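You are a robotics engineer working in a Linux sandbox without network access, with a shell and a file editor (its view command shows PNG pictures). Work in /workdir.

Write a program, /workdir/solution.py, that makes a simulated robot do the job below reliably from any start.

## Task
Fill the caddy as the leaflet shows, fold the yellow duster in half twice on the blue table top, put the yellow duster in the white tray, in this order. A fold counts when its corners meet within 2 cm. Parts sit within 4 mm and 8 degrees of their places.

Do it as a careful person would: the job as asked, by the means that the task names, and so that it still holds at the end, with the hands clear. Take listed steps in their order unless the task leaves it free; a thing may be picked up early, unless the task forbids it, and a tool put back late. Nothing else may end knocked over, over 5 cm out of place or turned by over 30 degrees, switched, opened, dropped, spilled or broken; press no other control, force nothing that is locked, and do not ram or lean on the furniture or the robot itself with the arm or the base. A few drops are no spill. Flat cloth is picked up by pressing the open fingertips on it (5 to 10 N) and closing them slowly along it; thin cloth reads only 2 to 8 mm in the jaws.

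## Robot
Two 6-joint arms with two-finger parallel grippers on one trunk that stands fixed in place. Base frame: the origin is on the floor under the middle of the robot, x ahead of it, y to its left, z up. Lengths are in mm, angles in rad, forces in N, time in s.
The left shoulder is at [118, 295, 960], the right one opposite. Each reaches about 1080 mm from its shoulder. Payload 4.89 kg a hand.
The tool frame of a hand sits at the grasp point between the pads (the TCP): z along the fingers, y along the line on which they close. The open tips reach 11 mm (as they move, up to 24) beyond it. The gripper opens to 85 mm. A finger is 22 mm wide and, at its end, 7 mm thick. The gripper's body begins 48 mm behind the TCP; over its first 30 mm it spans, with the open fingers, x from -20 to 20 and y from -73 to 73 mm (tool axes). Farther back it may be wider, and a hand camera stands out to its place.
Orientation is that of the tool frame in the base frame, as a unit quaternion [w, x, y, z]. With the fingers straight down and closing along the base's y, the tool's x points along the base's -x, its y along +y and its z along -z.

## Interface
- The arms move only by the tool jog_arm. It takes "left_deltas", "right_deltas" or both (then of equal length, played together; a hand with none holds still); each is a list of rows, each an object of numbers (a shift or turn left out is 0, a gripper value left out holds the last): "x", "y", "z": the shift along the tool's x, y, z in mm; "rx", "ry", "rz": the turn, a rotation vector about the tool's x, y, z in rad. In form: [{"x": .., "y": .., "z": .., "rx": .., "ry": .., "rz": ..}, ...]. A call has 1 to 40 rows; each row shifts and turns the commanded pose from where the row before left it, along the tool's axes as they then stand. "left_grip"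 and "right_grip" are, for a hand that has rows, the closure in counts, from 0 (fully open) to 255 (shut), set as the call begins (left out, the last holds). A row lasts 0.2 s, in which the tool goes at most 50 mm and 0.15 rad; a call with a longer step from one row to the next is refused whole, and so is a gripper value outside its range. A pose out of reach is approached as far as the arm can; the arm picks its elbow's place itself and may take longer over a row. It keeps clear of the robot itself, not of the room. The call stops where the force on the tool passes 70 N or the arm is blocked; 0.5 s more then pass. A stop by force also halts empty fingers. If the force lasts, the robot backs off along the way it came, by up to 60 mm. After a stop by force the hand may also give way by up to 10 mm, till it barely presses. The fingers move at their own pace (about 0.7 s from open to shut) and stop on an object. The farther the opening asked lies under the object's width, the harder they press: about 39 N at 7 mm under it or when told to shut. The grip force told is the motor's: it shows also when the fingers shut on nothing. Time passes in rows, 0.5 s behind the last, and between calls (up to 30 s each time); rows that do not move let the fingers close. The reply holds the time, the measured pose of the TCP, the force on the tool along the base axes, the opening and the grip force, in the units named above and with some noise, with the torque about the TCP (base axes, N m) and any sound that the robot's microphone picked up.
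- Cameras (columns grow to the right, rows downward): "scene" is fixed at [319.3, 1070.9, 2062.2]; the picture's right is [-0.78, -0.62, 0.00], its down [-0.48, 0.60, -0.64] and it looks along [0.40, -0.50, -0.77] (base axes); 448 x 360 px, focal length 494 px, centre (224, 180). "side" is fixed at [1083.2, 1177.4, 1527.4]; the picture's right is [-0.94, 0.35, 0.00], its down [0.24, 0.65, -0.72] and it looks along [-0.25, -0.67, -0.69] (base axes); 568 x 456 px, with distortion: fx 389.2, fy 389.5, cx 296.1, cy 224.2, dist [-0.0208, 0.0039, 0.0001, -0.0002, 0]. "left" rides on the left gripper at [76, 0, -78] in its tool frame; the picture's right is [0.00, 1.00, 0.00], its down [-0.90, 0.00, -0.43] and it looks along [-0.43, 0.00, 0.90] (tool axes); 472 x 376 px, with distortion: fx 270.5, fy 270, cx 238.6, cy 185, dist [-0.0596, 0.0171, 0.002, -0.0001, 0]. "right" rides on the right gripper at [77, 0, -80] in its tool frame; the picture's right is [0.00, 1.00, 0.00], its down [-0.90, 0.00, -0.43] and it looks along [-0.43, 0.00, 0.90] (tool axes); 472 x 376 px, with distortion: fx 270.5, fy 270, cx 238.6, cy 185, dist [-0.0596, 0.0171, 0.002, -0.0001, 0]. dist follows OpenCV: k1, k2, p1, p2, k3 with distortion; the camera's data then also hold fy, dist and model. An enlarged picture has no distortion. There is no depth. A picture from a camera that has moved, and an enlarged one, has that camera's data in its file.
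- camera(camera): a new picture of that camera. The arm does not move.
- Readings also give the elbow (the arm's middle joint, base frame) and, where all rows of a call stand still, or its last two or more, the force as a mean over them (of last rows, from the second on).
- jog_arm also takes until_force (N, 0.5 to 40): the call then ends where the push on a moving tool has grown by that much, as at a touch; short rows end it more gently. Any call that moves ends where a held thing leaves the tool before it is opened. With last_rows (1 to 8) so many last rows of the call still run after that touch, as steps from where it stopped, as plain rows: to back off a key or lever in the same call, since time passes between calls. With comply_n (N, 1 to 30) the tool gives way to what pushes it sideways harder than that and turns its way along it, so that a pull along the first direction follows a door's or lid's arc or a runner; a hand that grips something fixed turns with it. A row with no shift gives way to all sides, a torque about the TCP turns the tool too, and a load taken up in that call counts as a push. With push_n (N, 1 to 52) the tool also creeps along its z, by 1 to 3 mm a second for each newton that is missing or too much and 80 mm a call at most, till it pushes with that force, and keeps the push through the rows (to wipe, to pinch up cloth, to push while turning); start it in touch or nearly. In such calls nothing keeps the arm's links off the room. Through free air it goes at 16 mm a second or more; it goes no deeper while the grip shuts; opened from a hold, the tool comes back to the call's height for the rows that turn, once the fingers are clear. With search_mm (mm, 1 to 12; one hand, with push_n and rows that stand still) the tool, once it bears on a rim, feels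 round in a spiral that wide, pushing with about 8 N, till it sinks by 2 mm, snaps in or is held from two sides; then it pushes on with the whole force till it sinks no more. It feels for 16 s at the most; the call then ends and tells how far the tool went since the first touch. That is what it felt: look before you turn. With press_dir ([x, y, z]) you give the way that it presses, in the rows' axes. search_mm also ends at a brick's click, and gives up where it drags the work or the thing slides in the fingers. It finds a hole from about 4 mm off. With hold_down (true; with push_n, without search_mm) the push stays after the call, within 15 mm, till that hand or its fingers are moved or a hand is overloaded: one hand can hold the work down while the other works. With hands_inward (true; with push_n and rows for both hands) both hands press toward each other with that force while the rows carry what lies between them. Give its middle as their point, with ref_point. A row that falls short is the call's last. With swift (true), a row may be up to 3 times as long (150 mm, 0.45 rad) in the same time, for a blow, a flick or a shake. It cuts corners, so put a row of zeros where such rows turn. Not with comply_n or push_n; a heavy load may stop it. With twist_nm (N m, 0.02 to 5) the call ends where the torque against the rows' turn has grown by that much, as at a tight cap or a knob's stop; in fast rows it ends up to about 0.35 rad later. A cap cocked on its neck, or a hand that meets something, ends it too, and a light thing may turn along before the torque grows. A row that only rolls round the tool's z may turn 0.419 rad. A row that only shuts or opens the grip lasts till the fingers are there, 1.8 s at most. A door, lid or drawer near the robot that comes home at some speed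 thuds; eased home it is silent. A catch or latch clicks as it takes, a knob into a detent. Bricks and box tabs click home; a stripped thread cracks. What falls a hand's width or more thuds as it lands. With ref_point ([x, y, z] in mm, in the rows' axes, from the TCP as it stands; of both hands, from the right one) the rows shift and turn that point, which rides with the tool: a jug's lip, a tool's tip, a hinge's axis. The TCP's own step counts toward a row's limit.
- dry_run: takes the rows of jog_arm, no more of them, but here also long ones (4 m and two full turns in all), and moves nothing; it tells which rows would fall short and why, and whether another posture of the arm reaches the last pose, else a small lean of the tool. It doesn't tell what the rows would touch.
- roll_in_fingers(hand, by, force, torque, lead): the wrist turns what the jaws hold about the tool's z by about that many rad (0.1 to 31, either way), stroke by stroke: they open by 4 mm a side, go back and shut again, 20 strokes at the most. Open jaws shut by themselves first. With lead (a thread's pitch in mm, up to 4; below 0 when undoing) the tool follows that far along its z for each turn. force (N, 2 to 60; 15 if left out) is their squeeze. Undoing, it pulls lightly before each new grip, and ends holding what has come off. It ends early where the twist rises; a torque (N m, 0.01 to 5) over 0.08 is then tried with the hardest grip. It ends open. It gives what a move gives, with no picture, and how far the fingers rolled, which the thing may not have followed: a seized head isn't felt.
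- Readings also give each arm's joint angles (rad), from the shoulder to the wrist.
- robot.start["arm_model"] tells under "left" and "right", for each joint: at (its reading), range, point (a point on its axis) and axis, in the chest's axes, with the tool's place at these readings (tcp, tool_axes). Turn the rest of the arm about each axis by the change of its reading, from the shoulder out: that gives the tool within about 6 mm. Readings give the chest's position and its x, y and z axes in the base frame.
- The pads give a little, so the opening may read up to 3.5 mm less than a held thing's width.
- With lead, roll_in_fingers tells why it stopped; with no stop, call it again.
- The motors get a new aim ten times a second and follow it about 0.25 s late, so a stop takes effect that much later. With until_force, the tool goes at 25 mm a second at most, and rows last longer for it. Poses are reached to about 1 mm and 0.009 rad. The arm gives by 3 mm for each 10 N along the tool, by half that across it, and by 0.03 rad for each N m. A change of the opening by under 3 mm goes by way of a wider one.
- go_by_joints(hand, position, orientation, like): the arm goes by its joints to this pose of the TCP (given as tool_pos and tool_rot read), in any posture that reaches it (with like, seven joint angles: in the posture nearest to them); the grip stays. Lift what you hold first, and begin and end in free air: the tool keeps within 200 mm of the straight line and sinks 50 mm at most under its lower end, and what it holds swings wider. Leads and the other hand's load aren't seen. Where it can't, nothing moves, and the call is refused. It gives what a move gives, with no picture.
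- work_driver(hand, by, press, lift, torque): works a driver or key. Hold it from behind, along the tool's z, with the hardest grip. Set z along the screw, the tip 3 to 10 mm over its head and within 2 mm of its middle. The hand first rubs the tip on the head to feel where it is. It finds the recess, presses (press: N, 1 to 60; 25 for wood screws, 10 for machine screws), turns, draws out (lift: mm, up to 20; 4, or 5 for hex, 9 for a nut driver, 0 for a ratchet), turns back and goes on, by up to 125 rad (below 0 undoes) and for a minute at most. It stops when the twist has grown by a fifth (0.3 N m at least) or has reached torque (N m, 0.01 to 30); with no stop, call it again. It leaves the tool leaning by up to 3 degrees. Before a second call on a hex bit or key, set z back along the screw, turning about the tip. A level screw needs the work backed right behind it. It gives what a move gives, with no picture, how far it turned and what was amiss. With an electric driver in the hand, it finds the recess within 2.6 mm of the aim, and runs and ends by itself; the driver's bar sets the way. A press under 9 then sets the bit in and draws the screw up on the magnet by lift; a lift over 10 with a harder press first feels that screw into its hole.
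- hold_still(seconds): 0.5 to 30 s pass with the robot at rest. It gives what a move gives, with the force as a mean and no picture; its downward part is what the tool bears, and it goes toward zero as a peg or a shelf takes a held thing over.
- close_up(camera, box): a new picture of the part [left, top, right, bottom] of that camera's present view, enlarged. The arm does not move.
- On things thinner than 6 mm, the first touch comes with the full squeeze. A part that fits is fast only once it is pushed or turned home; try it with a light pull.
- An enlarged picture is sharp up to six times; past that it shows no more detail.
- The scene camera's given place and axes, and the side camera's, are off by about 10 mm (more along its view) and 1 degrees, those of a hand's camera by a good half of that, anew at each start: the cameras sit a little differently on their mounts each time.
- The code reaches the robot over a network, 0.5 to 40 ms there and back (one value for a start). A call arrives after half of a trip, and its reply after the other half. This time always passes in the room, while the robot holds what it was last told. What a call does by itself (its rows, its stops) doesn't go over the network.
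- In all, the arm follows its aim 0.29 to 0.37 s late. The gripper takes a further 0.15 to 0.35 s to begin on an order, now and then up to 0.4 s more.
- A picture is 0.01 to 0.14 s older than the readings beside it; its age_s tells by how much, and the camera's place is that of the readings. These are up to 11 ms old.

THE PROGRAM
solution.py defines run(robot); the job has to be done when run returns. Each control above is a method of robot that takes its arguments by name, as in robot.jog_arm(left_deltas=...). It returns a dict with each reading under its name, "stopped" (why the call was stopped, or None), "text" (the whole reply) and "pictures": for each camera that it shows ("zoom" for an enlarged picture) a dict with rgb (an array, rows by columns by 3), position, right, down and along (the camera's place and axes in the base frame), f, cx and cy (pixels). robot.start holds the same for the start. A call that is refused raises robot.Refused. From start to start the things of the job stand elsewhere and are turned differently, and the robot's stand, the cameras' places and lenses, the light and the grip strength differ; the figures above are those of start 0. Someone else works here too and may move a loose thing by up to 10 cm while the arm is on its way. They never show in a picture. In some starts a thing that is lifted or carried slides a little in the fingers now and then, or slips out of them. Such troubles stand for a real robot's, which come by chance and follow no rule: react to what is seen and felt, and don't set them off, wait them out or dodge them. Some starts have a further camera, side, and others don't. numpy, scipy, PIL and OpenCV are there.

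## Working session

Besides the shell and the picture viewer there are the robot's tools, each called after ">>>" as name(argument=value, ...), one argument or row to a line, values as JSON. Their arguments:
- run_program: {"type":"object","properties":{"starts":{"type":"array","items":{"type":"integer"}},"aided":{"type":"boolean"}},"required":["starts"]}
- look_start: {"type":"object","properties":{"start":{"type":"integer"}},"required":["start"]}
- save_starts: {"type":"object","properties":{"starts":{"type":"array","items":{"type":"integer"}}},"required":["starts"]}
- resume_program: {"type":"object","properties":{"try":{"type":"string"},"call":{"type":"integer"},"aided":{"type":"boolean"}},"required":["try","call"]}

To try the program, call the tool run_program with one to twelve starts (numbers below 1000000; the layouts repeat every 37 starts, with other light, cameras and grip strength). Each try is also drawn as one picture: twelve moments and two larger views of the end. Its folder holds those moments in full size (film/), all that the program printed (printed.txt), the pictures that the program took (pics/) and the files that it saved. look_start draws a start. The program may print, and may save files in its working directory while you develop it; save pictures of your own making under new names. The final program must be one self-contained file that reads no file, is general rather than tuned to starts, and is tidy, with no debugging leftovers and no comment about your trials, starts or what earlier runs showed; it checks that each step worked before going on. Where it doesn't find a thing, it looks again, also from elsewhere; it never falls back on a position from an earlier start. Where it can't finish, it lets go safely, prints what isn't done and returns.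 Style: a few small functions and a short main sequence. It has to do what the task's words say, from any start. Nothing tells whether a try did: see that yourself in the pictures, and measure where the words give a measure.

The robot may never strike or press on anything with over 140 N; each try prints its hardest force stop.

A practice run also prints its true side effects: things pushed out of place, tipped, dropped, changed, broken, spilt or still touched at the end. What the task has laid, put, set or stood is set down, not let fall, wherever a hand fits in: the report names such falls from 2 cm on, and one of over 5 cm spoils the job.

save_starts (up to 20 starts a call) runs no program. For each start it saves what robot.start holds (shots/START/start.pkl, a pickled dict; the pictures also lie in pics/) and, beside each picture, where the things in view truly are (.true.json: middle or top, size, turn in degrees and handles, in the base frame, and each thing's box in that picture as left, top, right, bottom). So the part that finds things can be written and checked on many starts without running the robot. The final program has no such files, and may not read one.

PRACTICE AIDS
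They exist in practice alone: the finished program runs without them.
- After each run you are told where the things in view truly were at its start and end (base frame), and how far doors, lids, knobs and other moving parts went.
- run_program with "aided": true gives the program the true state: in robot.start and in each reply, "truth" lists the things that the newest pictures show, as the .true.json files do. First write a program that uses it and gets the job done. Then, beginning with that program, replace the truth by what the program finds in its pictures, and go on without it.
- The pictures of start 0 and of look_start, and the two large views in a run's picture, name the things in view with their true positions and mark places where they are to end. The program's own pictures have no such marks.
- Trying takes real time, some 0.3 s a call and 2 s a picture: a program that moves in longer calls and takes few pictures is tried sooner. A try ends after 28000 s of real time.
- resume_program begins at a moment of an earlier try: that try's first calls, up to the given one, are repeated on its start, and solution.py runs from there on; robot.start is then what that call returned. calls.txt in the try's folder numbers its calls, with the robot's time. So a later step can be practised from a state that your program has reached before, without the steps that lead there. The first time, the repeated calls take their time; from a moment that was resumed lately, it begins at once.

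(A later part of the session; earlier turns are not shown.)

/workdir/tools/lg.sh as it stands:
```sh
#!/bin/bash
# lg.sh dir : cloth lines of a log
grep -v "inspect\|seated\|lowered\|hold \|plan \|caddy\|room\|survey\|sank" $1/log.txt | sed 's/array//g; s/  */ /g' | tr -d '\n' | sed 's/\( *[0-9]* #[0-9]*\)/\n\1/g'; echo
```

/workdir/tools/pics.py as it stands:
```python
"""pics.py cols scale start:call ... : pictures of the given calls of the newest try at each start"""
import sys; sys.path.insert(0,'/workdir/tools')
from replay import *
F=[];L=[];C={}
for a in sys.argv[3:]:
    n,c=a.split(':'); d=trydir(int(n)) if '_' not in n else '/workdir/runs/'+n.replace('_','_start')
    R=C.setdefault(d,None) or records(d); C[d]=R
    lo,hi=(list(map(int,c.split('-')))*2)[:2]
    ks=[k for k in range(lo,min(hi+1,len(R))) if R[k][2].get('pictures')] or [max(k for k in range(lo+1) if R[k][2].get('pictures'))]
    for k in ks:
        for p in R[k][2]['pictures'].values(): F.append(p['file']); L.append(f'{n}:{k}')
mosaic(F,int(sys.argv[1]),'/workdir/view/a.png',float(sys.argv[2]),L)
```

```bash
cd /workdir; for s in 291 278 270 267; do echo "== $s"; sed -n '1,/CADDY DONE/p' runs/051_start$s/log.txt | sed 's/  */ /g' | grep -v "inspect.* ok/\|seated True ok\|sank and" | cut -c1-150; done
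```

```text
== 291
 47 #31 room [879.3 149.5 740. ] 0.05 caddy [-0.9 -0.3 11. ] mount [-4. 3.2 0.6]
 74 #52 survey
 194 #128 stop: stopped in row 8 (left hand): the held thing left the tool; the commanded pose is now the measured one
 194 #128 !! a move stopped in row 8 (left hand): the held thing left the tool; the commanded pose is now the measured one
 221 #151 survey gaug:[341.8 186.9 745.4]/75(90)
 238 #160 !! the wheel gauge was not found
 279 #195 survey gaug:[311.6 179.4 747.2]/96(90)
 296 #204 !! the wheel gauge was not found
 315 #213 w 8.8/32
 325 #217 shifted [701.0, 18.0, 759.0]
 350 #238 survey gaug:[334.9 182.8 750.5]/180(90)
 366 #247 !! the wheel gauge was not found
 408 #282 survey gaug:[329.7 184.1 744.1]/90(90)
 426 #291 !! the wheel gauge was not found
 445 #300 w 6.2/29
 450 #302 moved white tray inside [14. -9. 0.] None
 450 #302 moved white tray [14. -9. 0.] 0
 453 #304 shifted [682.0, -60.0, 762.0]
 479 #325 survey gaug:[318. 177. 751.]/169(90)
 495 #334 !! the wheel gauge was not found
 536 #369 survey gaug:[314.9 182. 751.5]/10(90)
 555 #378 !! the wheel gauge was not found
 582 #401 survey gaug:[340.8 185.9 743.6]/82(90)
 717 #489 lowered 15.17
 781 #530 CADDY DONE ['the wheel gauge is not in the caddy'] wheel gau:[340.8 185.9 743.6]/82(90)
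== 278
 47 #31 room [881.6 148.7 740.1] 0.06 caddy [ 1.2 -0.8 11.1] mount [ 5.3 -3.5 -12.2]
 72 #52 survey
 114 #76 lowered 11.81
 134 #85 caddy True 2 [ 1.5 -1.1 11.1]
 134 #85 seated True [ 1.6 -1.1 -0.1]/0(0)
 161 #103 hold kept true [1.5 1.5 0.1]/0(0)
 185 #123 inspect wheel gauge 2 [ 1.6 -0.8 0.1]/180(0)
 204 #135 stop: stopped in row 7 (left hand): the held thing left the tool; the commanded pose is now the measured one
 204 #135 !! a move stopped in row 7 (left hand): the held thing left the tool; the commanded pose is now the measured one
 229 #158 survey
 243 #164 inspect wheel gauge 2 [ 1.7 -1. 0.6]/90(90)
 243 #164 plan 6.35 tilts 60 30 open 30.20 30.20
 258 #169 stop: stopped in row 2 (left hand): the arm was blocked (forearm on something outside); the commanded pose is now th
 258 #169 !! a move stopped in row 2 (left hand): the arm was blocked (forearm on something outside); the commanded pose is now the measured one
 288 #192 survey gaug:[-6.7 0.4 0.1]/81(90)
 302 #198 inspect wheel gauge 2 [ 1.8 -1. 0.2]/90(90)
 302 #198 plan 6.37 tilts 60 30 open 30.20 30.20
 320 #205 stop: stopped in row 2 (left hand): the arm was blocked (forearm on something outside); the commanded pose is now th
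 320 #205 !! a move stopped in row 2 (left hand): the arm was blocked (forearm on something outside); the commanded pose is now the measured one
 349 #228 survey
 362 #234 inspect wheel gauge 2 [ 1.7 -0.9 0.6]/90(90)
 362 #234 plan 6.35 tilts 60 30 open 30.20 30.20
 380 #241 stop: stopped in row 2 (left hand): the arm was blocked (forearm on something outside); the commanded pose is now th
 380 #241 !! a move stopped in row 2 (left hand): the arm was blocked (forearm on something outside); the commanded pose is now the measured one
 410 #264 survey gaug:[-6.1 3.3 -2.5]/98(90)
 425 #270 inspect wheel gauge 2 [ 1.5 -0.9 0.6]/90(90)
 425 #270 plan 6.37 tilts 60 30 open 30.20 30.20
 443 #277 stop: stopped in row 2 (left hand): the arm was blocked (forearm on something outside); the commanded pose is now th
 443 #277 !! a move stopped in row 2 (left hand): the arm was blocked (forearm on something outside); the commanded pose is now the measured one
 472 #300 survey
 485 #306 inspect wheel gauge 2 [ 1.8 -0.8 0.7]/90(90)
 485 #306 plan 6.35 tilts 59 30 open 30.20 30.20
 502 #313 stop: stopped in row 2 (left hand): the arm was blocked (forearm on something outside); the commanded pose is now th
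 502 #313 !! a move stopped in row 2 (left hand): the arm was blocked (forearm on something outside); the commanded pose is now the measured one
 532 #336 survey gaug:[-7.5 1.2 2. ]/97(90)
 546 #342 inspect wheel gauge 2 [ 1.7 -0.8 -0.4]/90(90)
 546 #342 plan 6.73 tilts 60 30 open 30.20 30.20
 564 #349 stop: stopped in row 2 (left hand): the arm was blocked (forearm on something outside); the commanded pose is now th
 564 #349 !! a move stopped in row 2 (left hand): the arm was blocked (forearm on something outside); the commanded pose is now the measured one
 593 #372 survey gaug:[-6.5 2.8 -0.9]/81(90)
 609 #378 inspect wheel gauge 2 [ 1.9 -0.8 0.3]/90(90)
 609 #378 plan 6.36 tilts 60 30 open 30.20 30.20
 626 #385 stop: stopped in row 2 (left hand): the arm was blocked (forearm on something outside); the commanded pose is now th
 626 #385 !! a move stopped in row 2 (left hand): the arm was blocked (forearm on something outside); the commanded pose is now the measured one
 656 #408 survey
 669 #414 inspect wheel gauge 2 [ 1.7 -0.9 1.1]/90(90)
 669 #414 plan 6.34 tilts 59 30 open 30.20 30.20
 688 #422 stop: stopped in row 2 (left hand): the arm was blocked (forearm on something outside); the commanded pose is now th
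 688 #422 !! a move stopped in row 2 (left hand): the arm was blocked (forearm on something outside); the commanded pose is now the measured one
 717 #445 survey gaug:[ 507.6 -339.1 -9.5]/90(90)
 742 #460 inspect wheel gauge 2 [ 1.6 -0.9 0. ]/90(90)
 742 #460 plan 6.34 tilts 59 30 open 30.20 30.20
 760 #467 stop: stopped in row 2 (left hand): the arm was blocked (forearm on something outside); the commanded pose is now th
 760 #467 !! a move stopped in row 2 (left hand): the arm was blocked (forearm on something outside); the commanded pose is now the measured one
 789 #490 survey gaug:[ 493.2 -336.1 -2.7]/15(90)
 826 #513 lowered 13.75
 847 #528 inspect grease pot 2 [ 1.6 -0.6 -0.7]/0(0)
 884 #555 seated True [ 1.7 -0.5 -0.6]/0(0)
 892 #561 inspect wheel brush 2 [ 1.9 -0.5 0.2]/0(0)
 910 #573 hold kept true [ 1.7 -0.5 0.9]/0(1)
 915 #579 lowered 13.08
 929 #580 moved cleaner bottle [-5. 0. 0.] 0
 929 #580 moved oil bottle [-7. 0. 0.] 0
 929 #580 moved graphite tube [-8. -1. 0.] 0
 929 #580 moved grease pot [-5. 1. 0.] 0
 929 #580 moved track care caddy [-7. 1. 0.] 0
 940 #588 caddy True 2 [13.3 -0.9 11.1]
 940 #588 seated False [12.1 -1.2 -0.7]/1(0)
 951 #597 !! the wheel brush was not found
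 992 #632 caddy False 11 [13.3 -0.9 11.1]
 992 #632 caddy True 11 [ 1.6 -0.8 11.1]
 992 #632 survey brus:-
 992 #632 !! the wheel brush was not found
 1029 #641 w 8.0/24
 1037 #645 shifted [706.0, 20.0, 759.0]
 1061 #666 survey gaug:[ 506.8 -336.1 -8.5]/90(90) brus:[-178.4 147. -8. ]/0(0)
 1078 #675 !! the wheel brush was not found
 1118 #710 survey brus:-
 1118 #710 !! the wheel brush was not found
 1138 #719 w 7.2/22
 1146 #723 shifted [700.0, -65.0, 765.0]
 1170 #744 survey gaug:[ 177.2 -152.4 19.4]/92(90) brus:[-178.5 145.1 -6.6]/12(0)
 1188 #753 !! the wheel brush was not found
 1228 #788 survey gaug:[ 171.6 -147.9 23.2]/89(90) brus:[-178.7 146.2 -8.7]/0(0)
 1245 #797 !! the wheel brush was not found
 1271 #820 survey gaug:[ 508.7 -339.5 -9.7]/90(90) brus:[-177.3 147.1 -8.1]/0(0)
 1304 #838 hold kept true [0.2 2.3 0.2]/0(1)
 1310 #844 lowered 14.21
 1328 #853 seated True [ 1.6 -0.8 -0.7]/1(0)
 1328 #853 CADDY DONE ['the wheel gauge is not in the caddy', 'the wheel brush is not in the caddy'] wheel gau:[ 508.7 -339.5 -9.7]/90(90) wheel bru:[
== 270
 46 #31 room [ 727.2 -514.9 739.5] -44.92 caddy [-0.6 -0.3 10.5] mount [ -2. -0.2 -17. ]
 72 #52 survey
 162 #103 hold kept true [-2.5 -0.7 1. ]/0(0)
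 168 #109 lowered 15.39
 216 #142 lowered 17.19
 243 #153 lowered 16.79
 269 #163 lowered 16.79
 287 #165 !! the wheel gauge does not go into its hole
 322 #191 caddy False 7 [-1.6 0.7 10.5]
 322 #191 caddy False 7 [-1.6 0.7 10.5]
 322 #191 survey gaug:[ 135.9 -246.9 -7.1]/90(4) grap:[ 124.5 -466. -38.8]/94(0)
 368 #209 !! the wheel gauge was not found
 409 #244 caddy False 11 [-1.6 0.7 10.5]
 409 #244 caddy False 11 [-1.6 0.7 10.5]
 409 #244 survey gaug:-
 409 #244 !! the wheel gauge was not found
 457 #253 w 2.8/10
 466 #257 shifted [860.0, -424.0, 772.0]
 489 #278 caddy False 7 [-0.6 0.7 10.5]
 489 #278 caddy False 7 [-0.6 0.7 10.5]
 489 #278 survey gaug:[ 119. -253.8 -2.4]/90(90)
 525 #287 !! the wheel gauge was not found
 566 #322 caddy False 11 [-0.6 0.7 10.5]
 566 #322 caddy False 11 [-0.6 0.7 10.5]
 566 #322 survey gaug:-
 566 #322 !! the wheel gauge was not found
 620 #345 caddy False 7 [-0.6 0.7 10.5]
 620 #345 caddy False 7 [-0.6 0.7 10.5]
 620 #345 survey gaug:[ 111.8 -247. 8. ]/180(90)
 654 #354 !! the wheel gauge was not found
 694 #389 caddy False 11 [-0.6 0.7 10.5]
 694 #389 caddy False 11 [-0.6 0.7 10.5]
 694 #389 survey gaug:-
 694 #389 !! the wheel gauge was not found
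 750 #412 caddy False 7 [-0.6 0.7 10.5]
 750 #412 caddy False 7 [-0.6 0.7 10.5]
 750 #412 survey gaug:[ 115.6 -245.6 5.7]/92(90)
 807 #436 lowered 17.06
 829 #445 seated False [ 18.1 -41.5 20.7]/1(90)
 840 #454 !! the graphite tube was not found
 882 #489 caddy False 11 [-0.6 0.7 10.5]
 882 #489 caddy False 11 [-0.6 0.7 10.5]
 882 #489 survey gaug:- grap:- brus:[-0.4 -2. -6.1]/162(17)
 882 #489 !! the graphite tube was not found
 932 #512 caddy False 7 [-0.6 0.7 10.5]
 932 #512 caddy False 7 [-0.6 0.7 10.5]
 932 #512 survey gaug:- grap:[ 63.2 -383.4 -28.6]/84(90)
 974 #527 plan 6.11 tilts 28 59 open 35.40 35.40
 1005 #545 lowered 12.17
 1019 #554 seated False [ 0.5 -0.4 -2.3]/3(6)
 1054 #580 lowered 4.97
 1065 #588 seated False [-0.4 0.3 -6.9]/1(3)
 1076 #597 !! the graphite tube was not found
 1118 #632 caddy False 11 [-0.6 0.7 10.5]
 1118 #632 caddy False 11 [-0.6 0.7 10.5]
 1118 #632 survey gaug:- grap:- brus:[-1.6 -1.5 3.6]/106(17)
 1118 #632 !! the graphite tube was not found
 1170 #655 caddy False 7 [-0.6 0.7 10.5]
 1170 #655 caddy False 7 [-0.6 0.7 10.5]
 1170 #655 survey gaug:- grap:[ 40.6 -327.7 -51.9]/82(3)
 1200 #664 !! the graphite tube was not found
 1241 #699 caddy False 11 [-0.6 0.7 10.5]
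 1241 #699 caddy False 11 [-0.6 0.7 10.5]
 1241 #699 survey gaug:- grap:-
 1241 #699 !! the graphite tube was not found
 1290 #722 caddy False 7 [-0.6 0.7 10.5]
 1290 #722 caddy False 7 [-0.6 0.7 10.5]
 1290 #722 survey gaug:[ 121.4 -249.8 0.9]/90(90) grap:[ 46.1 -341.8 -49.4]/90(3)
 1366 #761 plan None
 1393 #776 aside wheel brush True
 1402 #782 plan None
 1426 #797 aside wheel brush True
 1434 #803 plan None
 1452 #815 hold kept true [-0.2 0.5 2.3]/0(0)
 1458 #818 aside wheel brush True
 1465 #824 plan None
 1489 #838 aside wheel brush True
 1496 #844 plan None
 1521 #859 aside wheel brush True
 1528 #865 plan None
 1555 #882 aside wheel brush True
 1562 #888 plan None
 1587 #903 aside wheel brush True
 1594 #909 plan None
 1621 #926 aside wheel brush True
 1628 #932 plan None
 1652 #946 aside wheel brush True
 1659 #952 plan None
 1684 #967 aside wheel brush True
 1717 #990 lowered 13.50
 1736 #999 CADDY DONE ['the wheel gauge is not in the caddy', 'the graphite tube is not in the caddy', 'the wheel brush is not in the caddy'] cleaner 
== 267
 47 #31 room [ 763.4 -480.6 740. ] -44.93 caddy [-0.2 0.1 11. ] mount [-2.9 -3.2 2.9]
 72 #52 survey
 286 #197 hold kept true [-2.7 0.4 -0.1]/0(0)
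 330 #229 hold kept true [ 0. -1.1 2.8]/0(12)
 336 #235 lowered 18.84
 356 #240 hold kept true [ 0.1 -1.1 3.1]/0(11)
 362 #246 lowered 19.14
 376 #251 hold kept true [ 0.3 -0.7 3.2]/0(7)
 382 #257 lowered 17.54
 392 #259 !! the wheel brush does not go into its hole
 428 #285 caddy False 7 [ 0.8 2.1 11. ]
 428 #285 caddy False 7 [ 0.8 2.1 11. ]
 428 #285 survey
 453 #291 plan None
 480 #305 aside wheel brush True
 489 #311 plan None
 516 #328 aside wheel brush True
 523 #334 plan None
 550 #351 aside wheel brush True
 558 #357 plan None
 581 #371 aside wheel brush True
 589 #377 plan None
 614 #392 aside wheel brush True
 621 #398 plan None
 646 #413 aside wheel brush True
 654 #419 plan None
 681 #436 aside wheel brush True
 688 #442 plan None
 711 #455 aside wheel brush True
 718 #461 plan None
 742 #476 aside wheel brush True
 750 #482 plan 8.84 tilts 31 15 open 36.00 31.00
 776 #500 lowered 15.48
 794 #510 lowered 14.88
 814 #519 seated False [ -0.5 -0.1 -10.1]/1(11)
 820 #525 plan 9.80 tilts 4 15 open 46.00 31.00
 820 #525 plan 6.11 tilts 4 15 open 31.00 36.00
 849 #542 aside abrasive block True
 858 #548 plan 7.31 tilts 0 0 open 36.00 31.00
 884 #566 lowered 13.87
 897 #571 hold kept true [ 0.5 1.5 -1.7]/180(4)
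 903 #577 lowered 11.77
 923 #586 seated False [ 2.4 -0.6 -5.7]/178(12)
 930 #592 plan 7.78 tilts 3 15 open 36.00 31.00
 955 #610 lowered 14.48
 982 #619 caddy True 2 [ 0.3 0.5 11. ]
 982 #619 seated False [ 1. 0.2 -6.2]/0(14)
 989 #625 plan 10.24 tilts 1 15 open 36.00 28.00
 989 #625 plan 5.54 tilts 1 15 open 31.00 36.00
 1013 #638 aside abrasive block True
 1022 #644 plan 9.85 tilts 1 0 open 36.00 28.00
 1044 #657 aside abrasive block True
 1051 #663 plan 9.84 tilts 1 0 open 36.00 28.00
 1079 #680 aside abrasive block True
 1085 #686 plan 9.84 tilts 0 0 open 36.00 28.00
 1112 #703 aside abrasive block True
 1119 #709 plan 9.83 tilts 0 0 open 36.00 28.00
 1143 #724 aside abrasive block True
 1150 #730 plan 9.84 tilts 1 0 open 36.00 28.00
 1176 #747 aside abrasive block True
 1176 #747 CADDY DONE ['the wheel brush is not in the caddy', 'the abrasive block is not in the caddy']
```

```bash
cd /workdir; for s in 272 259 292 291 275 285 262 288 265 267; do echo "== $s"; sed -n '/CADDY DONE/,$p' runs/051_start$s/log.txt > /tmp/x/log.txt 2>/dev/null || (mkdir -p /tmp/x; sed -n '/CADDY DONE/,$p' runs/051_start$s/log.txt > /tmp/x/log.txt); bash tools/lg.sh /tmp/x | grep -v "moved\|end, cpu\|^$\| span\|pat_corners\|way slide\|dry run" | sed 's/lay_as_//; s/^ *[0-9]* #/#/; s/lean.*//; s/ way / /; s/\(triangle\|sheet\|fold\|put_in_tray\|fetch\) \([lr]*\) .*/\1/; s/cuts //' | awk '/SEE|!!|DONE/{printf "\n%s",$0; next} {sub(/^#[0-9]* /,""); printf " >%s",$0} END{print ""}' | sed 's/\[-[0-9]*,[^]]*\]//; s/\[[0-9]*,[^]]*\]//' | cut -c1-170; done
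```

```text
== 272

#425 CADDY DONE [] grease po:[-1.9 -0.2 -0.5]/0(0)
#432 SEE 0.22 [181. 200.] [221 122 159 211] [83 8 9 13] rag 83  >triangle >w 2.1/42 2.0/43
#454 SEE 0.56 [304. 336.] [336 304 336 304] [203 11 7 12] rag 203 TRI  >sheet >w 1.6/42 1.9/43
#477 SEE 0.93 [332. 332.] [297 335 333 309] [ 1 17 5 16] rag 16  [314 326 271 281] >sheet >w 2.3/42 2.0/42
#499 SEE 1.01 [335. 336.] [329 327 330 333] [7 4 6 3] rag 7 F0  [320 315 330 334]
#526 SEE 1.01 [335. 337.] [330 327 331 333] [3 2 3 3] rag 4 F0  [328 328 335 335] >fold >w 2.2/32 2.1/33
#550 SEE 0.51 [165. 337.] [164 334 162 334] [2 1 1 2] rag 2 F1  GAPS 4 8 >fold >w 3.9/9 4.1/42
#572 SEE 0.26 [169. 169.] [168 165 165 169] [3 2 2 3] rag 2 F2  SPREAD 11 >tray [-65,-385,22] corners in it [[-79, 336], [-70, 334], [-80, 332], [-79, 334]] >put_in_tray 
#595 SEE 0.26 [169. 175.] [163 168 169 173] [8 1 3 3] rag 7 F2  SPREAD 13 >tray [-65,-385,22] corners in it [[-71, 90], [-70, 82], [-73, 78], [-67, 89]]
#600 !! Done
== 259

#414 CADDY DONE []
#421 SEE 0.22 [151. 240.] [240 151 240 151] [24 14 67 47] rag 75  >triangle >w 2.1/23 2.9/23
#442 SEE 0.53 [308. 318.] [308 318 308 318] [196 3 6 9] rag 196 TRI  >sheet >w 2.3/23 2.2/23
#474 SEE 0.84 [318. 329.] [298 282 311 297] [ 3 4 12 0] rag 48  [320 286 275 321] >sheet >stop: stopped in row 3 (left hand): the held thing left the tool; the commanded 
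#481 !! a move stopped in row 3 (left hand): the held thing left the tool; the commanded pose is now the measured one
#491 SEE 0.85 [328. 328.] [304 280 322 294] [3 5 7 4] rag 47  [323 293 268 321] >sheet >w 2.6/23 2.4/24
#521 SEE 1.00 [334. 337.] [329 329 331 326] [2 1 3 5] rag 5 F0  [322 325 329 334]
#548 SEE 1.01 [334. 337.] [330 329 331 327] [1 2 2 6] rag 5 F0  [330 328 330 334] >fold >w 2.1/8 2.6/2
#572 SEE 0.50 [167. 335.] [162 331 164 334] [3 2 0 4] rag 4 F1  GAPS 3 5 >fold >w 4.3/5 4.4/23
#596 SEE 0.26 [169. 169.] [166 164 168 167] [3 1 2 2] rag 3 F2  SPREAD 10 >tray [-103,-383,22] corners in it [, [146, 273], [142, 279], [142, 282]] >put_in_tray
#612 !! the fingers took [9.5] mm of the duster
#622 SEE 0.25 [169. 174.] [167 161 164 170] [6 2 0 5] rag 6 F2  SPREAD 10 >tray [-103,-383,22] corners in it [[-264, 148], [-264, 148], [-270, 144], [-272, 143]] >put_in_
#646 SEE 0.26 [171. 173.] [157 173 172 164] [4 2 6 7] rag 7 F2  SPREAD 14 >tray [-103,-383,22] corners in it [, [82, 63], [86, 64], [88, 61]]
#651 !! Done
== 292

#310 CADDY DONE [] oil bottl:[ 1.1 -1.6 -0.3]/0(0) graphite :[-0.8 -1.7 -0.4]/0(0)
#317 SEE 0.24 [175. 212.] [159 199 163 172] [32 35 7 24] rag 35  >triangle
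#328 !! the fingers took [0. 2.] mm of the duster
#338 SEE 0.26 [178. 234.] [147 230 168 181] [34 29 20 20] rag 44  >fetch >w 2.2/32
#356 SEE 0.37 [161. 341.] [367 198 220 125] [33 39 17 13] rag 38  >triangle >w 4.7/33 2.3/32
#377 SEE 0.57 [297. 329.] [329 297 329 297] [ 33 135 39 11] rag 134 TRI  >fetch >w 2.7/32
#395 SEE 0.49 [176. 407.] [392 182 336 191] [72 30 51 27] rag 71  >triangle >w 1.2/33 1.6/32
#416 SEE 0.55 [318. 332.] [332 318 332 318] [212 15 2 13] rag 212 TRI  >sheet >w 3.4/33 3.3/5
#439 SEE 0.78 [302. 318.] [269 289 304 291] [ 2 1 8 12] rag 25  [281 275 286 264] >sheet >w 1.6/32 2.2/32
#460 SEE 0.91 [305. 336.] [327 300 327 299] [ 5 12 1 3] rag 11  [326 263 326 273] >sheet >w 8.4/32 3.7/32
#482 SEE 0.89 [296. 336.] [289 328 286 336] [ 2 9 3 14] rag 13  [317 253 329 261] >sheet >w 2.6/32 2.7/33
#503 SEE 1.01 [334. 335.] [327 327 332 333] [4 8 5 5] rag 7 F0  [331 330 320 316]
#530 SEE 1.01 [335. 336.] [331 328 331 333] [3 4 1 6] rag 5 F0  [332 331 329 326] >fold >w 2.1/33 2.3/27
#554 SEE 0.51 [166. 336.] [164 333 164 334] [4 1 0 3] rag 3 F1  GAPS 4 12 >fold >w 3.5/32 4.1/32
#576 SEE 0.25 [168. 168.] [164 165 166 167] [1 3 1 3] rag 3 F2  SPREAD 13 >tray [-75,-416,22] corners in it [[-319, 192], [-319, 193], [-317, 189], [-311, 193]] >put_in_t
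#600 SEE 0.26 [169. 173.] [166 169 172 165] [2 2 4 5] rag 4 F2  SPREAD 18 >tray [-75,-415,22] corners in it [, [80, 77], [80, 81], [74, 79]]
#605 !! Done
== 291

#537 SEE 0.18 [121. 214.] [240 122 121 132] [35 15 4 8] rag 34  >triangle >w 2.0/35 2.1/35
#559 SEE 0.50 [296. 314.] [296 314 296 314] [178 10 13 36] rag 177 TRI  >sheet >w 1.9/14 2.6/35
#582 SEE 0.95 [331. 338.] [327 316 321 310] [10 5 1 8] rag 17  [309 328 331 322] >sheet >w 2.0/35 2.5/36
#604 SEE 1.01 [333. 334.] [325 330 332 330] [5 1 2 3] rag 5 F0  [332 330 316 333]
#631 SEE 1.01 [334. 334.] [328 327 331 331] [4 2 2 3] rag 4 F0  [333 331 319 333] >fold >w 2.9/36 2.2/11
#655 SEE 0.49 [164. 336.] [328 160 333 163] [ 1 10 5 1] rag 10 F1  GAPS 3 10 >fold >w 4.2/35 3.7/35
#677 SEE 0.25 [168. 168.] [166 162 166 166] [2 2 1 3] rag 3 F2  SPREAD 17 >tray [-111,-359,22] corners in it [[-387, 217], [-388, 210], [-386, 215], [-384, 221]] >put_in_
#701 SEE 0.26 [173. 174.] [172 167 166 164] [1 5 7 1] rag 6 F2  SPREAD 23 >tray  corners in it [[84, 77], [78, 81], [86, 64], [85, 72]]
== 275

#343 CADDY DONE []
#350 SEE 0.21 [137. 249.] [249 137 249 137] [16 16 69 37] rag 68  >triangle >w 1.7/22 3.1/21
#371 SEE 0.47 [220. 439.] [439 220 439 220] [ 3 16 142 158] rag 157 TRI  >sheet >w 3.3/21 2.3/21
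#402 SEE 0.63 [294. 305.] [247 327 236 238] [10 12 17 10] rag 50  [261 255 198 276] >sheet >w 2.9/22 2.6/21
#433 SEE 0.92 [307. 333.] [302 326 298 332] [1 7 0 1] rag 7  [328 273 319 278] >sheet >w 2.3/21 2.4/21
#464 SEE 1.00 [335. 336.] [331 326 324 330] [1 7 1 2] rag 6 F0  [326 328 317 333]
#491 SEE 1.01 [334. 337.] [332 327 326 331] [0 4 1 1] rag 7 F0  [330 333 324 335] >fold >w 2.4/9 2.6/9
#513 SEE 0.51 [166. 337.] [335 162 334 165] [0 0 2 2] rag 3 F1  GAPS 1 2 >fold >w 3.8/21 3.4/21
#535 SEE 0.25 [168. 169.] [162 167 167 167] [2 1 4 1] rag 3 F2  SPREAD 18 >tray [-133,-427,22] corners in it [[-46, 493], [-48, 496], [-45, 497], [-29, 498]] >put_in_tray
#551 !! the fingers took [10.2] mm of the duster
#561 SEE 0.25 [166. 175.] [163 168 167 166] [2 2 6 3] rag 5 F2  SPREAD 18 >tray [-133,-428,22] corners in it [[-493, -45], [-497, -46], [-497, -38], [-498, -28]] >put_in_
#585 SEE 0.26 [169. 174.] [172 169 165 165] [5 5 4 0] rag 5 F2  SPREAD 18 >tray [-133,-427,22] corners in it [[-87, 75], [-88, 78], [-70, 83], [-81, 83]]
#590 !! Done
== 285

#367 CADDY DONE []
#374 SEE 0.24 [168. 216.] [130 146 192 241] [26 2 1 51] rag 50  >triangle >w 3.0/8 2.0/24
#395 SEE 0.48 [237. 419.] [419 237 419 237] [ 2 2 143 150] rag 150 TRI  >sheet >w 4.0/25 2.3/24
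#426 SEE 0.46 [245. 403.] [245 403 245 403] [ 2 147 145 3] rag 146 TRI  >sheet >w 3.7/25 3.6/21
#449 SEE 0.45 [214. 415.] [214 415 214 415] [ 4 143 131 14] rag 143 TRI  >fetch >w 3.7/24
#467 SEE 0.30 [195. 268.] [268 195 268 195] [ 51 10 108 48] rag 108  GAPS 32 51 >triangle
#478 !! the fingers took [0. 3.4] mm of the duster
#488 SEE 0.31 [197. 272.] [272 197 272 197] [ 38 11 103 52] rag 103  GAPS 42 52 >fetch >w 2.5/25
#506 SEE 0.31 [129. 350.] [235 156 393 128] [23 17 51 22] rag 50  >triangle >w 1.7/24 1.9/24
#527 SEE 0.68 [310. 383.] [383 310 383 310] [ 5 146 39 25] rag 145  [135 329 292 294] >fetch >w 2.3/25
#545 SEE 0.28 [166. 271.] [287 165 157 139] [ 2 41 10 18] rag 41  >triangle >w 2.6/24 1.9/24
#557 !! a move fell short >put_down l   
#574 SEE 0.21 [177. 193.] [154 165 161 147] [12 12 9 15] rag 17  >fetch >w 1.8/24
#592 SEE 0.33 [220. 293.] [293 220 293 220] [ 35 146 24 12] rag 146  >triangle >w 3.2/25 2.8/24
#614 SEE 0.57 [253. 423.] [423 253 423 253] [ 9 2 145 142] rag 144 TRI  >sheet
#626 !! the fingers took [0.7 1.9] mm of the duster
#636 SEE 0.59 [329. 330.] [329 330 329 330] [ 21 202 7 24] rag 202 TRI  [245 295 309 261] >sheet >w 3.1/11 3.1/25
#667 SEE 0.83 [310. 328.] [293 330 272 304] [13 10 5 2] rag 18  [292 264 288 281] >sheet >w 2.8/25 2.7/24
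#697 SEE 0.97 [328. 338.] [318 317 328 330] [10 2 11 8] rag 12  [316 321 320 324] >sheet >w 2.7/24 2.3/24
#727 SEE 1.00 [334. 337.] [333 332 325 328] [11 21 0 9] rag 21  [320 310 303 305]
#754 SEE 1.00 [332. 339.] [330 334 328 325] [8 7 1 9] rag 8 F0  [323 331 321 306] >fold >w 2.4/19 2.8/3
#778 SEE 0.51 [167. 336.] [163 333 165 334] [3 1 1 3] rag 4 F1  GAPS 8 12 >fold >w 3.8/10 2.8/11
#800 SEE 0.26 [170. 173.] [172 163 167 167] [6 3 1 2] rag 6 F2  SPREAD 25 >tray [-133,-345,22] corners in it [[-268, -16], [-275, -13], [-280, -19], [-262, -2]] >put_in_t
#824 SEE 0.26 [170. 175.] [166 167 170 175] [5 9 3 9] rag 8 F2  SPREAD 17 >tray [-133,-345,22] corners in it [[-76, -73], [-84, -61], [-89, -63], [-75, -71]]
#829 !! Done
== 262

#294 CADDY DONE [] grease po:[1. 2.6 0.5]/0(0) wheel bru:[0.5 2.1 0.7]/0(0)
#301 SEE 0.24 [168. 215.] [128 143 196 243] [24 2 1 55] rag 54  >triangle >w 2.8/33 2.0/33
#322 SEE 0.48 [235. 436.] [436 235 436 235] [ 3 8 147 155] rag 155 TRI  >sheet >w 2.3/34 2.3/33
#344 SEE 0.47 [309. 316.] [316 309 316 309] [ 3 14 12 206] rag 206 TRI  >sheet >w 1.5/33 2.9/34
#367 SEE 0.96 [324. 341.] [329 323 332 305] [ 4 19 3 10] rag 18  [275 322 310 331] >sheet >w 2.4/8 2.5/33
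#389 SEE 1.01 [334. 338.] [330 330 335 330] [ 2 12 20 8] rag 19  [313 330 314 314]
#416 SEE 1.01 [335. 337.] [330 331 334 330] [ 3 10 19 5] rag 19  [316 333 323 318] >sheet >w 2.3/33 2.0/33
#437 SEE 1.00 [334. 337.] [321 327 336 332] [ 7 3 13 3] rag 12 F0  [325 321 332 331]
#464 SEE 1.01 [334. 337.] [325 327 335 332] [ 2 1 13 3] rag 12 F0  [330 331 335 335] >fold >w 2.4/34 3.0/11
#489 SEE 0.50 [167. 337.] [163 323 163 339] [7 6 1 3] rag 7 F1  GAPS 2 8 >fold >w 2.9/33 4.1/34
#513 SEE 0.25 [168. 169.] [161 161 169 168] [1 6 0 5] rag 6 F2  SPREAD 12 >tray [-58,-342,22] corners in it [[-307, 111], [-314, 113], [-314, 113], [-306, 120]] >put_in_t
#537 SEE 0.26 [173. 175.] [163 169 174 166] [2 1 4 7] rag 7 F2  SPREAD 12 >tray [-59,-342,22] corners in it [[-73, 98], [-67, 98], [-70, 88], [-66, 92]]
#542 !! Done
== 288

#275 CADDY DONE []
#282 SEE 0.24 [167. 217.] [125 149 195 243] [21 1 0 55] rag 54  >triangle >w 1.8/39 1.5/36
#303 SEE 0.49 [311. 322.] [322 311 322 311] [ 3 215 15 7] rag 214 TRI  >sheet >w 2.4/7 2.5/39
#325 SEE 0.79 [271. 345.] [270 330 267 299] [ 1 3 17 4] rag 37  [306 237 336 196] >sheet >w 2.7/38 1.9/39
#347 SEE 0.73 [266. 332.] [298 228 328 268] [9 0 8 9] rag 29  [326 202 331 168] >sheet >w 1.8/39 2.4/38
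#368 SEE 1.01 [334. 335.] [329 331 330 333] [3 5 5 4] rag 5 F0  [319 323 334 319]
#395 SEE 1.02 [334. 338.] [329 329 330 335] [1 5 5 4] rag 7 F0  [323 331 335 324] >fold
#411 !! the fingers took [2.3 9.6] mm of the duster
#421 SEE 0.92 [304. 341.] [329 295 329 305] [3 3 6 4] rag 6  [327 301 336 285] >sheet >w 2.4/39 2.3/38
#442 SEE 1.02 [335. 337.] [330 330 334 333] [ 3 1 12 3] rag 11 F0  [335 327 332 325]
#469 SEE 1.03 [336. 337.] [333 332 332 333] [ 3 1 10 2] rag 10 F0  [335 333 334 334] >fold >w 2.4/11 2.5/11
#491 SEE 0.51 [167. 344.] [163 333 166 341] [10 3 0 1] rag 10  GAPS 12 15 >fetch >w 2.2/9
#509 SEE 0.40 [187. 384.] [384 187 384 187] [ 31 49 93 102] rag 102  >triangle >w 2.4/38 2.3/39
#530 SEE 0.51 [240. 407.] [407 240 407 240] [ 12 3 131 138] rag 138 TRI  >sheet >w 6.5/22 2.3/38
#553 SEE 0.61 [288. 292.] [265 263 250 236] [ 6 21 22 1] rag 37 TRI  [255 159 201 254] >sheet >w 2.5/39 2.9/38
#576 SEE 0.57 [261. 293.] [177 270 257 295] [8 2 2 7] rag 32 TRI  >fetch >w 2.1/39
#594 SEE 0.27 [137. 318.] [318 137 318 137] [28 30 63 34] rag 63  >triangle >w 2.9/39 2.7/38
#615 SEE 0.34 [146. 409.] [409 146 409 146] [43 8 96 62] rag 95  >fetch >w 1.5/38
#633 SEE 0.39 [173. 414.] [414 173 414 173] [51 58 86 73] rag 85  >triangle >w 1.6/39 2.2/38
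#654 SEE 0.59 [237. 441.] [441 237 441 237] [ 16 9 144 132] rag 143 TRI  [293 291 238 278] >sheet >w 2.0/39 1.9/38
#677 SEE 0.80 [305. 315.] [308 276 284 305] [8 5 2 8] rag 22  [262 281 276 289] >sheet >w 1.8/38 3.5/38
#698 SEE 0.90 [301. 338.] [323 291 329 301] [6 3 1 2] rag 9  [272 337 272 330] >sheet >w 2.9/5 1.7/38
#720 SEE 1.00 [334. 335.] [320 329 335 330] [2 4 4 6] rag 6 F0  [325 326 320 330]
#747 SEE 1.01 [335. 336.] [322 333 335 324] [4 1 4 4] rag 6 F0  [327 329 328 332] >fold >w 2.5/38 2.3/38
#771 SEE 0.49 [164. 342.] [164 328 151 341] [6 1 3 5] rag 5  GAPS 13 14 >fetch
#781 !! the fingers took [0.] mm of the duster
#791 SEE 0.49 [165. 345.] [166 331 151 342] [7 0 1 4] rag 6  GAPS 14 19 >triangle >w 1.7/38 2.0/39
#812 SEE 0.62 [251. 393.] [393 251 393 251] [ 37 4 89 115] rag 115  [118 291 232 304] >sheet
#823 !! the fingers took [0. 2.9] mm of the duster
#833 SEE 0.64 [252. 393.] [393 252 393 252] [ 43 3 84 111] rag 110  [120 298 233 296] >sheet
#844 !! the fingers took [0. 3.5] mm of the duster
#854 SEE 0.66 [291. 340.] [324 294 348 165] [ 1 3 30 38] rag 37  [125 310 243 299] >sheet >w 3.3/38 2.5/38
#876 SEE 0.70 [318. 328.] [180 316 306 350] [29 5 4 8] rag 28  [127 317 312 305] >sheet >w 5.1/7 2.7/39
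#898 SEE 0.66 [312. 322.] [175 310 305 306] [13 5 3 7] rag 33  [ 83 251 310 302]
== 265

#312 CADDY DONE []
#319 SEE 0.24 [167. 216.] [131 142 192 242] [26 2 1 51] rag 50  >triangle >w 4.0/28 2.1/28
#341 SEE 0.48 [302. 330.] [302 330 302 330] [ 20 212 13 2] rag 212 TRI  >sheet
#352 !! the fingers took [0.1 7.2] mm of the duster
#362 SEE 0.48 [304. 326.] [304 326 304 326] [ 29 207 15 7] rag 207 TRI  >sheet >w 2.4/28 3.3/28
#392 SEE 0.86 [289. 335.] [330 284 320 287] [2 7 0 1] rag 9  [286 321 255 321] >sheet >w 2.6/28 1.7/29
#428 !! the duster was not found
#444 !! the duster was not found
#460 !! the duster was not found
#476 !! the duster was not found
#492 !! the duster was not found
#508 !! the duster was not found
#524 !! the duster was not found
#540 !! the duster was not found
#556 !! the duster was not found
#572 !! the duster was not found
#588 !! the duster was not found
#604 !! the duster was not found
#620 !! the duster was not found
#636 !! the duster was not found
#652 !! the duster was not found
#668 !! the duster was not found
#684 !! the duster was not found
#700 !! the duster was not found
#716 !! the duster was not found
#732 !! the duster was not found
#748 !! the duster was not found
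#764 !! the duster was not found
#780 !! the duster was not found
#796 !! the duster was not found
#812 !! the duster was not found
#828 !! the duster was not found
#844 !! the duster was not found
#860 !! the duster was not found
#876 !! the duster was not found
#892 !! the duster was not found
#908 !! the duster was not found
#924 !! the duster was not found
#929 !! Not done: the duster does not lie folded twice in the tray
== 267

#754 SEE 0.39 [224. 262.] [211 206 266 218] [19 54 6 25] rag 54  >triangle >w 2.8/28 2.1/28
#775 SEE 0.69 [277. 334.] [378 286 225 270] [ 1 50 17 23] rag 49  [259 191 315 266] >sheet
#786 !! the fingers took [0. 2.7] mm of the duster
#796 SEE 0.71 [283. 336.] [266 371 286 240] [21 2 41 28] rag 41  [261 196 304 265] >sheet
#807 !! the fingers took [0.2 2.1] mm of the duster
#817 SEE 0.72 [287. 335.] [254 371 296 240] [ 5 5 39 32] rag 38  [253 205 303 266] >sheet >stop: stopped in row 3 (left hand): the held thing left the tool; the commanded
#824 !! a move stopped in row 3 (left hand): the held thing left the tool; the commanded pose is now the measured one
#834 SEE 0.74 [291. 336.] [251 367 303 247] [ 5 4 37 33] rag 36  [262 205 301 267] >sheet
#845 !! the fingers took [0. 2.5] mm of the duster
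#855 SEE 0.75 [295. 337.] [249 357 305 265] [ 1 6 25 51] rag 50  [255 208 302 266] >sheet >w 2.3/28 2.6/27
#885 SEE 0.92 [316. 334.] [330 300 325 302] [4 2 2 3] rag 14  [326 310 313 275] >sheet >w 2.0/28 2.3/27
#915 SEE 1.01 [333. 337.] [332 331 328 331] [ 1 10 3 4] rag 10 F0  [322 331 327 316]
#942 SEE 1.02 [334. 339.] [332 334 330 332] [1 9 3 3] rag 8 F0  [323 335 332 319] >fold >w 2.4/27 2.3/11
#964 SEE 0.51 [166. 336.] [334 163 333 164] [5 0 2 3] rag 5 F1  GAPS 3 14 >fold >w 3.9/9 5.0/18
#986 SEE 0.26 [169. 170.] [164 168 169 168] [1 0 4 5] rag 5 F2  SPREAD 16bash: /tmp/x/log.txt: No such file or directory
```

```bash
cd /workdir; for s in 272 259 292 275 285 262 288 265; do echo "== $s"; sed -n '1,/CADDY DONE/p' runs/051_start$s/log.txt | sed 's/  */ /g' | grep -v "inspect.*/\|seated True\|sank and\|room\| stop:" | cut -c1-120; done
```

```text
== 272
 75 #52 survey grea:-
 246 #164 !! a move stopped in row 9 (left hand): the held thing left the tool; the commanded pose is now the measured o
 272 #187 survey grea:-
 304 #204 !! a move stopped in row 8 (left hand): the held thing left the tool; the commanded pose is now the measured o
 331 #227 survey grea:-
 378 #256 !! the grease pot was not found
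 419 #291 survey grea:-
 419 #291 !! the grease pot was not found
 443 #300 w 5.9/23
 451 #304 shifted [702.0, 16.0, 758.0]
 477 #325 survey
 619 #425 CADDY DONE [] grease po:[-1.9 -0.2 -0.5]/0(0)
== 259
 76 #52 survey gaug:[473.7 1.1 -5.1]/90(0)
 118 #76 lowered 14.12
 194 #128 !! the wheel gauge was not found
 235 #163 survey gaug:-
 235 #163 !! the wheel gauge was not found
 261 #172 w 7.8/19
 269 #176 shifted [755.0, 67.0, 757.0]
 295 #197 survey
 383 #257 lowered 12.37
 450 #292 lowered 6.21
 468 #306 plan None
 468 #306 plan 7.38 tilts 60 30 open 56.00 56.00
 500 #322 aside wheel brush True
 535 #348 lowered 12.70
 560 #363 plan 12.79 tilts 44 45 open 66.00 58.00
 560 #363 plan 5.55 tilts 45 45 open 66.00 66.00
 585 #376 hold kept true [-0.3 -0.1 2.1]/0(0)
 591 #379 aside abrasive block True
 627 #405 lowered 12.39
 647 #414 CADDY DONE []
== 292
 75 #52 survey
 91 #58 plan 9.42 tilts 33 59 open 36.40 41.40
 91 #58 plan None
 91 #58 plan None
 91 #58 plan None
 91 #58 plan None
 128 #75 aside oil bottle True
 135 #81 plan 5.33 tilts 29 59 open 41.40 41.40
 260 #165 lowered 13.13
 314 #200 lowered 13.67
 363 #231 caddy True 1 [ 0.1 -0.7 10.6]
 476 #310 CADDY DONE [] oil bottl:[ 1.1 -1.6 -0.3]/0(0) graphite :[-0.8 -1.7 -0.4]/0(0)
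== 275
 74 #52 survey oil :-
 74 #52 !! the oil bottle was not found
 122 #87 survey grap:-
 139 #93 plan None
 139 #93 plan None
 139 #93 plan None
 139 #93 plan None
 139 #93 plan None
 139 #93 plan None
 139 #93 plan None
 139 #93 plan None
 139 #93 plan None
 139 #93 aside oil bottle False
 139 #93 !! the oil bottle cannot be got at
 164 #102 w 8.3/11
 172 #106 shifted [510.0, -478.0, 761.0]
 196 #127 survey
 511 #343 CADDY DONE []
== 285
 73 #52 survey
 152 #104 !! a move stopped in row 12 (left hand): the held thing left the tool; the commanded pose is now the measured 
 178 #127 survey
 306 #220 lowered 19.07
 327 #225 hold kept true [ 0.1 0.6 16.8]/0(2)
 332 #231 lowered 17.27
 353 #236 hold kept true [ 0.6 1. 15.7]/0(3)
 355 #238 caddy True 1 [ 0.4 1. 11.2]
 359 #242 lowered 16.07
 469 #322 plan 12.77 tilts 44 45 open 66.00 58.00
 469 #322 plan 5.48 tilts 45 45 open 66.00 66.00
 495 #335 aside abrasive block True
 526 #358 lowered 14.19
 540 #367 CADDY DONE []
== 262
 76 #52 survey
 89 #58 plan 6.08 tilts 30 59 open 41.40 41.40
 214 #143 lowered 13.25
 354 #245 lowered 12.42
 372 #246 moved cleaner bottle [-3. -3. 0.] 0
 372 #246 moved oil bottle [-4. -3. 0.] 0
 372 #246 moved wheel gauge [-4. -2. 0.] 0
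 383 #254 caddy True 2 [ 0.4 0.9 11.7]
 383 #254 seated False [7.7 2.1 1. ]/1(0)
 436 #294 CADDY DONE [] grease po:[1. 2.6 0.5]/0(0) wheel bru:[0.5 2.1 0.7]/0(0)
== 288
 74 #52 survey
 400 #275 CADDY DONE []
== 265
 72 #52 survey
 111 #76 lowered 14.21
 159 #111 lowered 13.76
 176 #120 caddy True 2 [ 0.1 -0.9 10.6]
 184 #126 plan 6.26 tilts 45 45 open 30.20 30.20
 260 #175 lowered 13.05
 291 #191 moved grease pot [16. 15. 0.] 0
 292 #192 moved grease pot [44. 38. 0.] 0
 292 #193 !! the grease pot has moved
 317 #216 survey
 456 #312 CADDY DONE []
```

```bash
cd /workdir
ls runs/051_start267/pics | sed -n '1,400p' | tr '\n' ' ' | cut -c1-100; python3 tools/pics.py 5 0.6 051_267:226-232 051_267:283-292 051_267:474-482 051_267:515-525 051_267:584-592 051_278:160-169; python3 tools/calls.py 051_278 165 170 | cut -c1-200
```

```text
000_left.json 000_left.png 000_right.json 000_right.png 000_scene.json 000_scene.png 000_side.json 0
165 252.1 {'left': 32, 'left_grip': 164}  l tip[-246.4  352.2   90.2] w30.9 g0 F[ 0.7 -0.2 -0.4] 
166 253.1 {'seconds': 0.5}  l tip[-246.4  352.2   90.3] w30.9 g0 F[ 0.1 -0.4  0.3] r tip[-440.4 -600.3  348.3] w85.2 g0 F[-1.4  0.4 -0.8] 
168 254.2 {'left': 2}  l tip[-246.2  352.4   91.2] w30.9 g0 F[ 0.   0.1 -0.4] 
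169 258.5 {'left': 2, 'until_force': 6}  l tip[-245.7  351.8   40.9] w30.9 g0 F[ 0.4 -0.7 -0.1] stopped in row 2 (left ha
170 259.7 {'left': 1, 'left_grip': 132}  l tip[-246.6  351.9   41.4] w41.3 g0 F[-1.   0.3 -0.4] 
```

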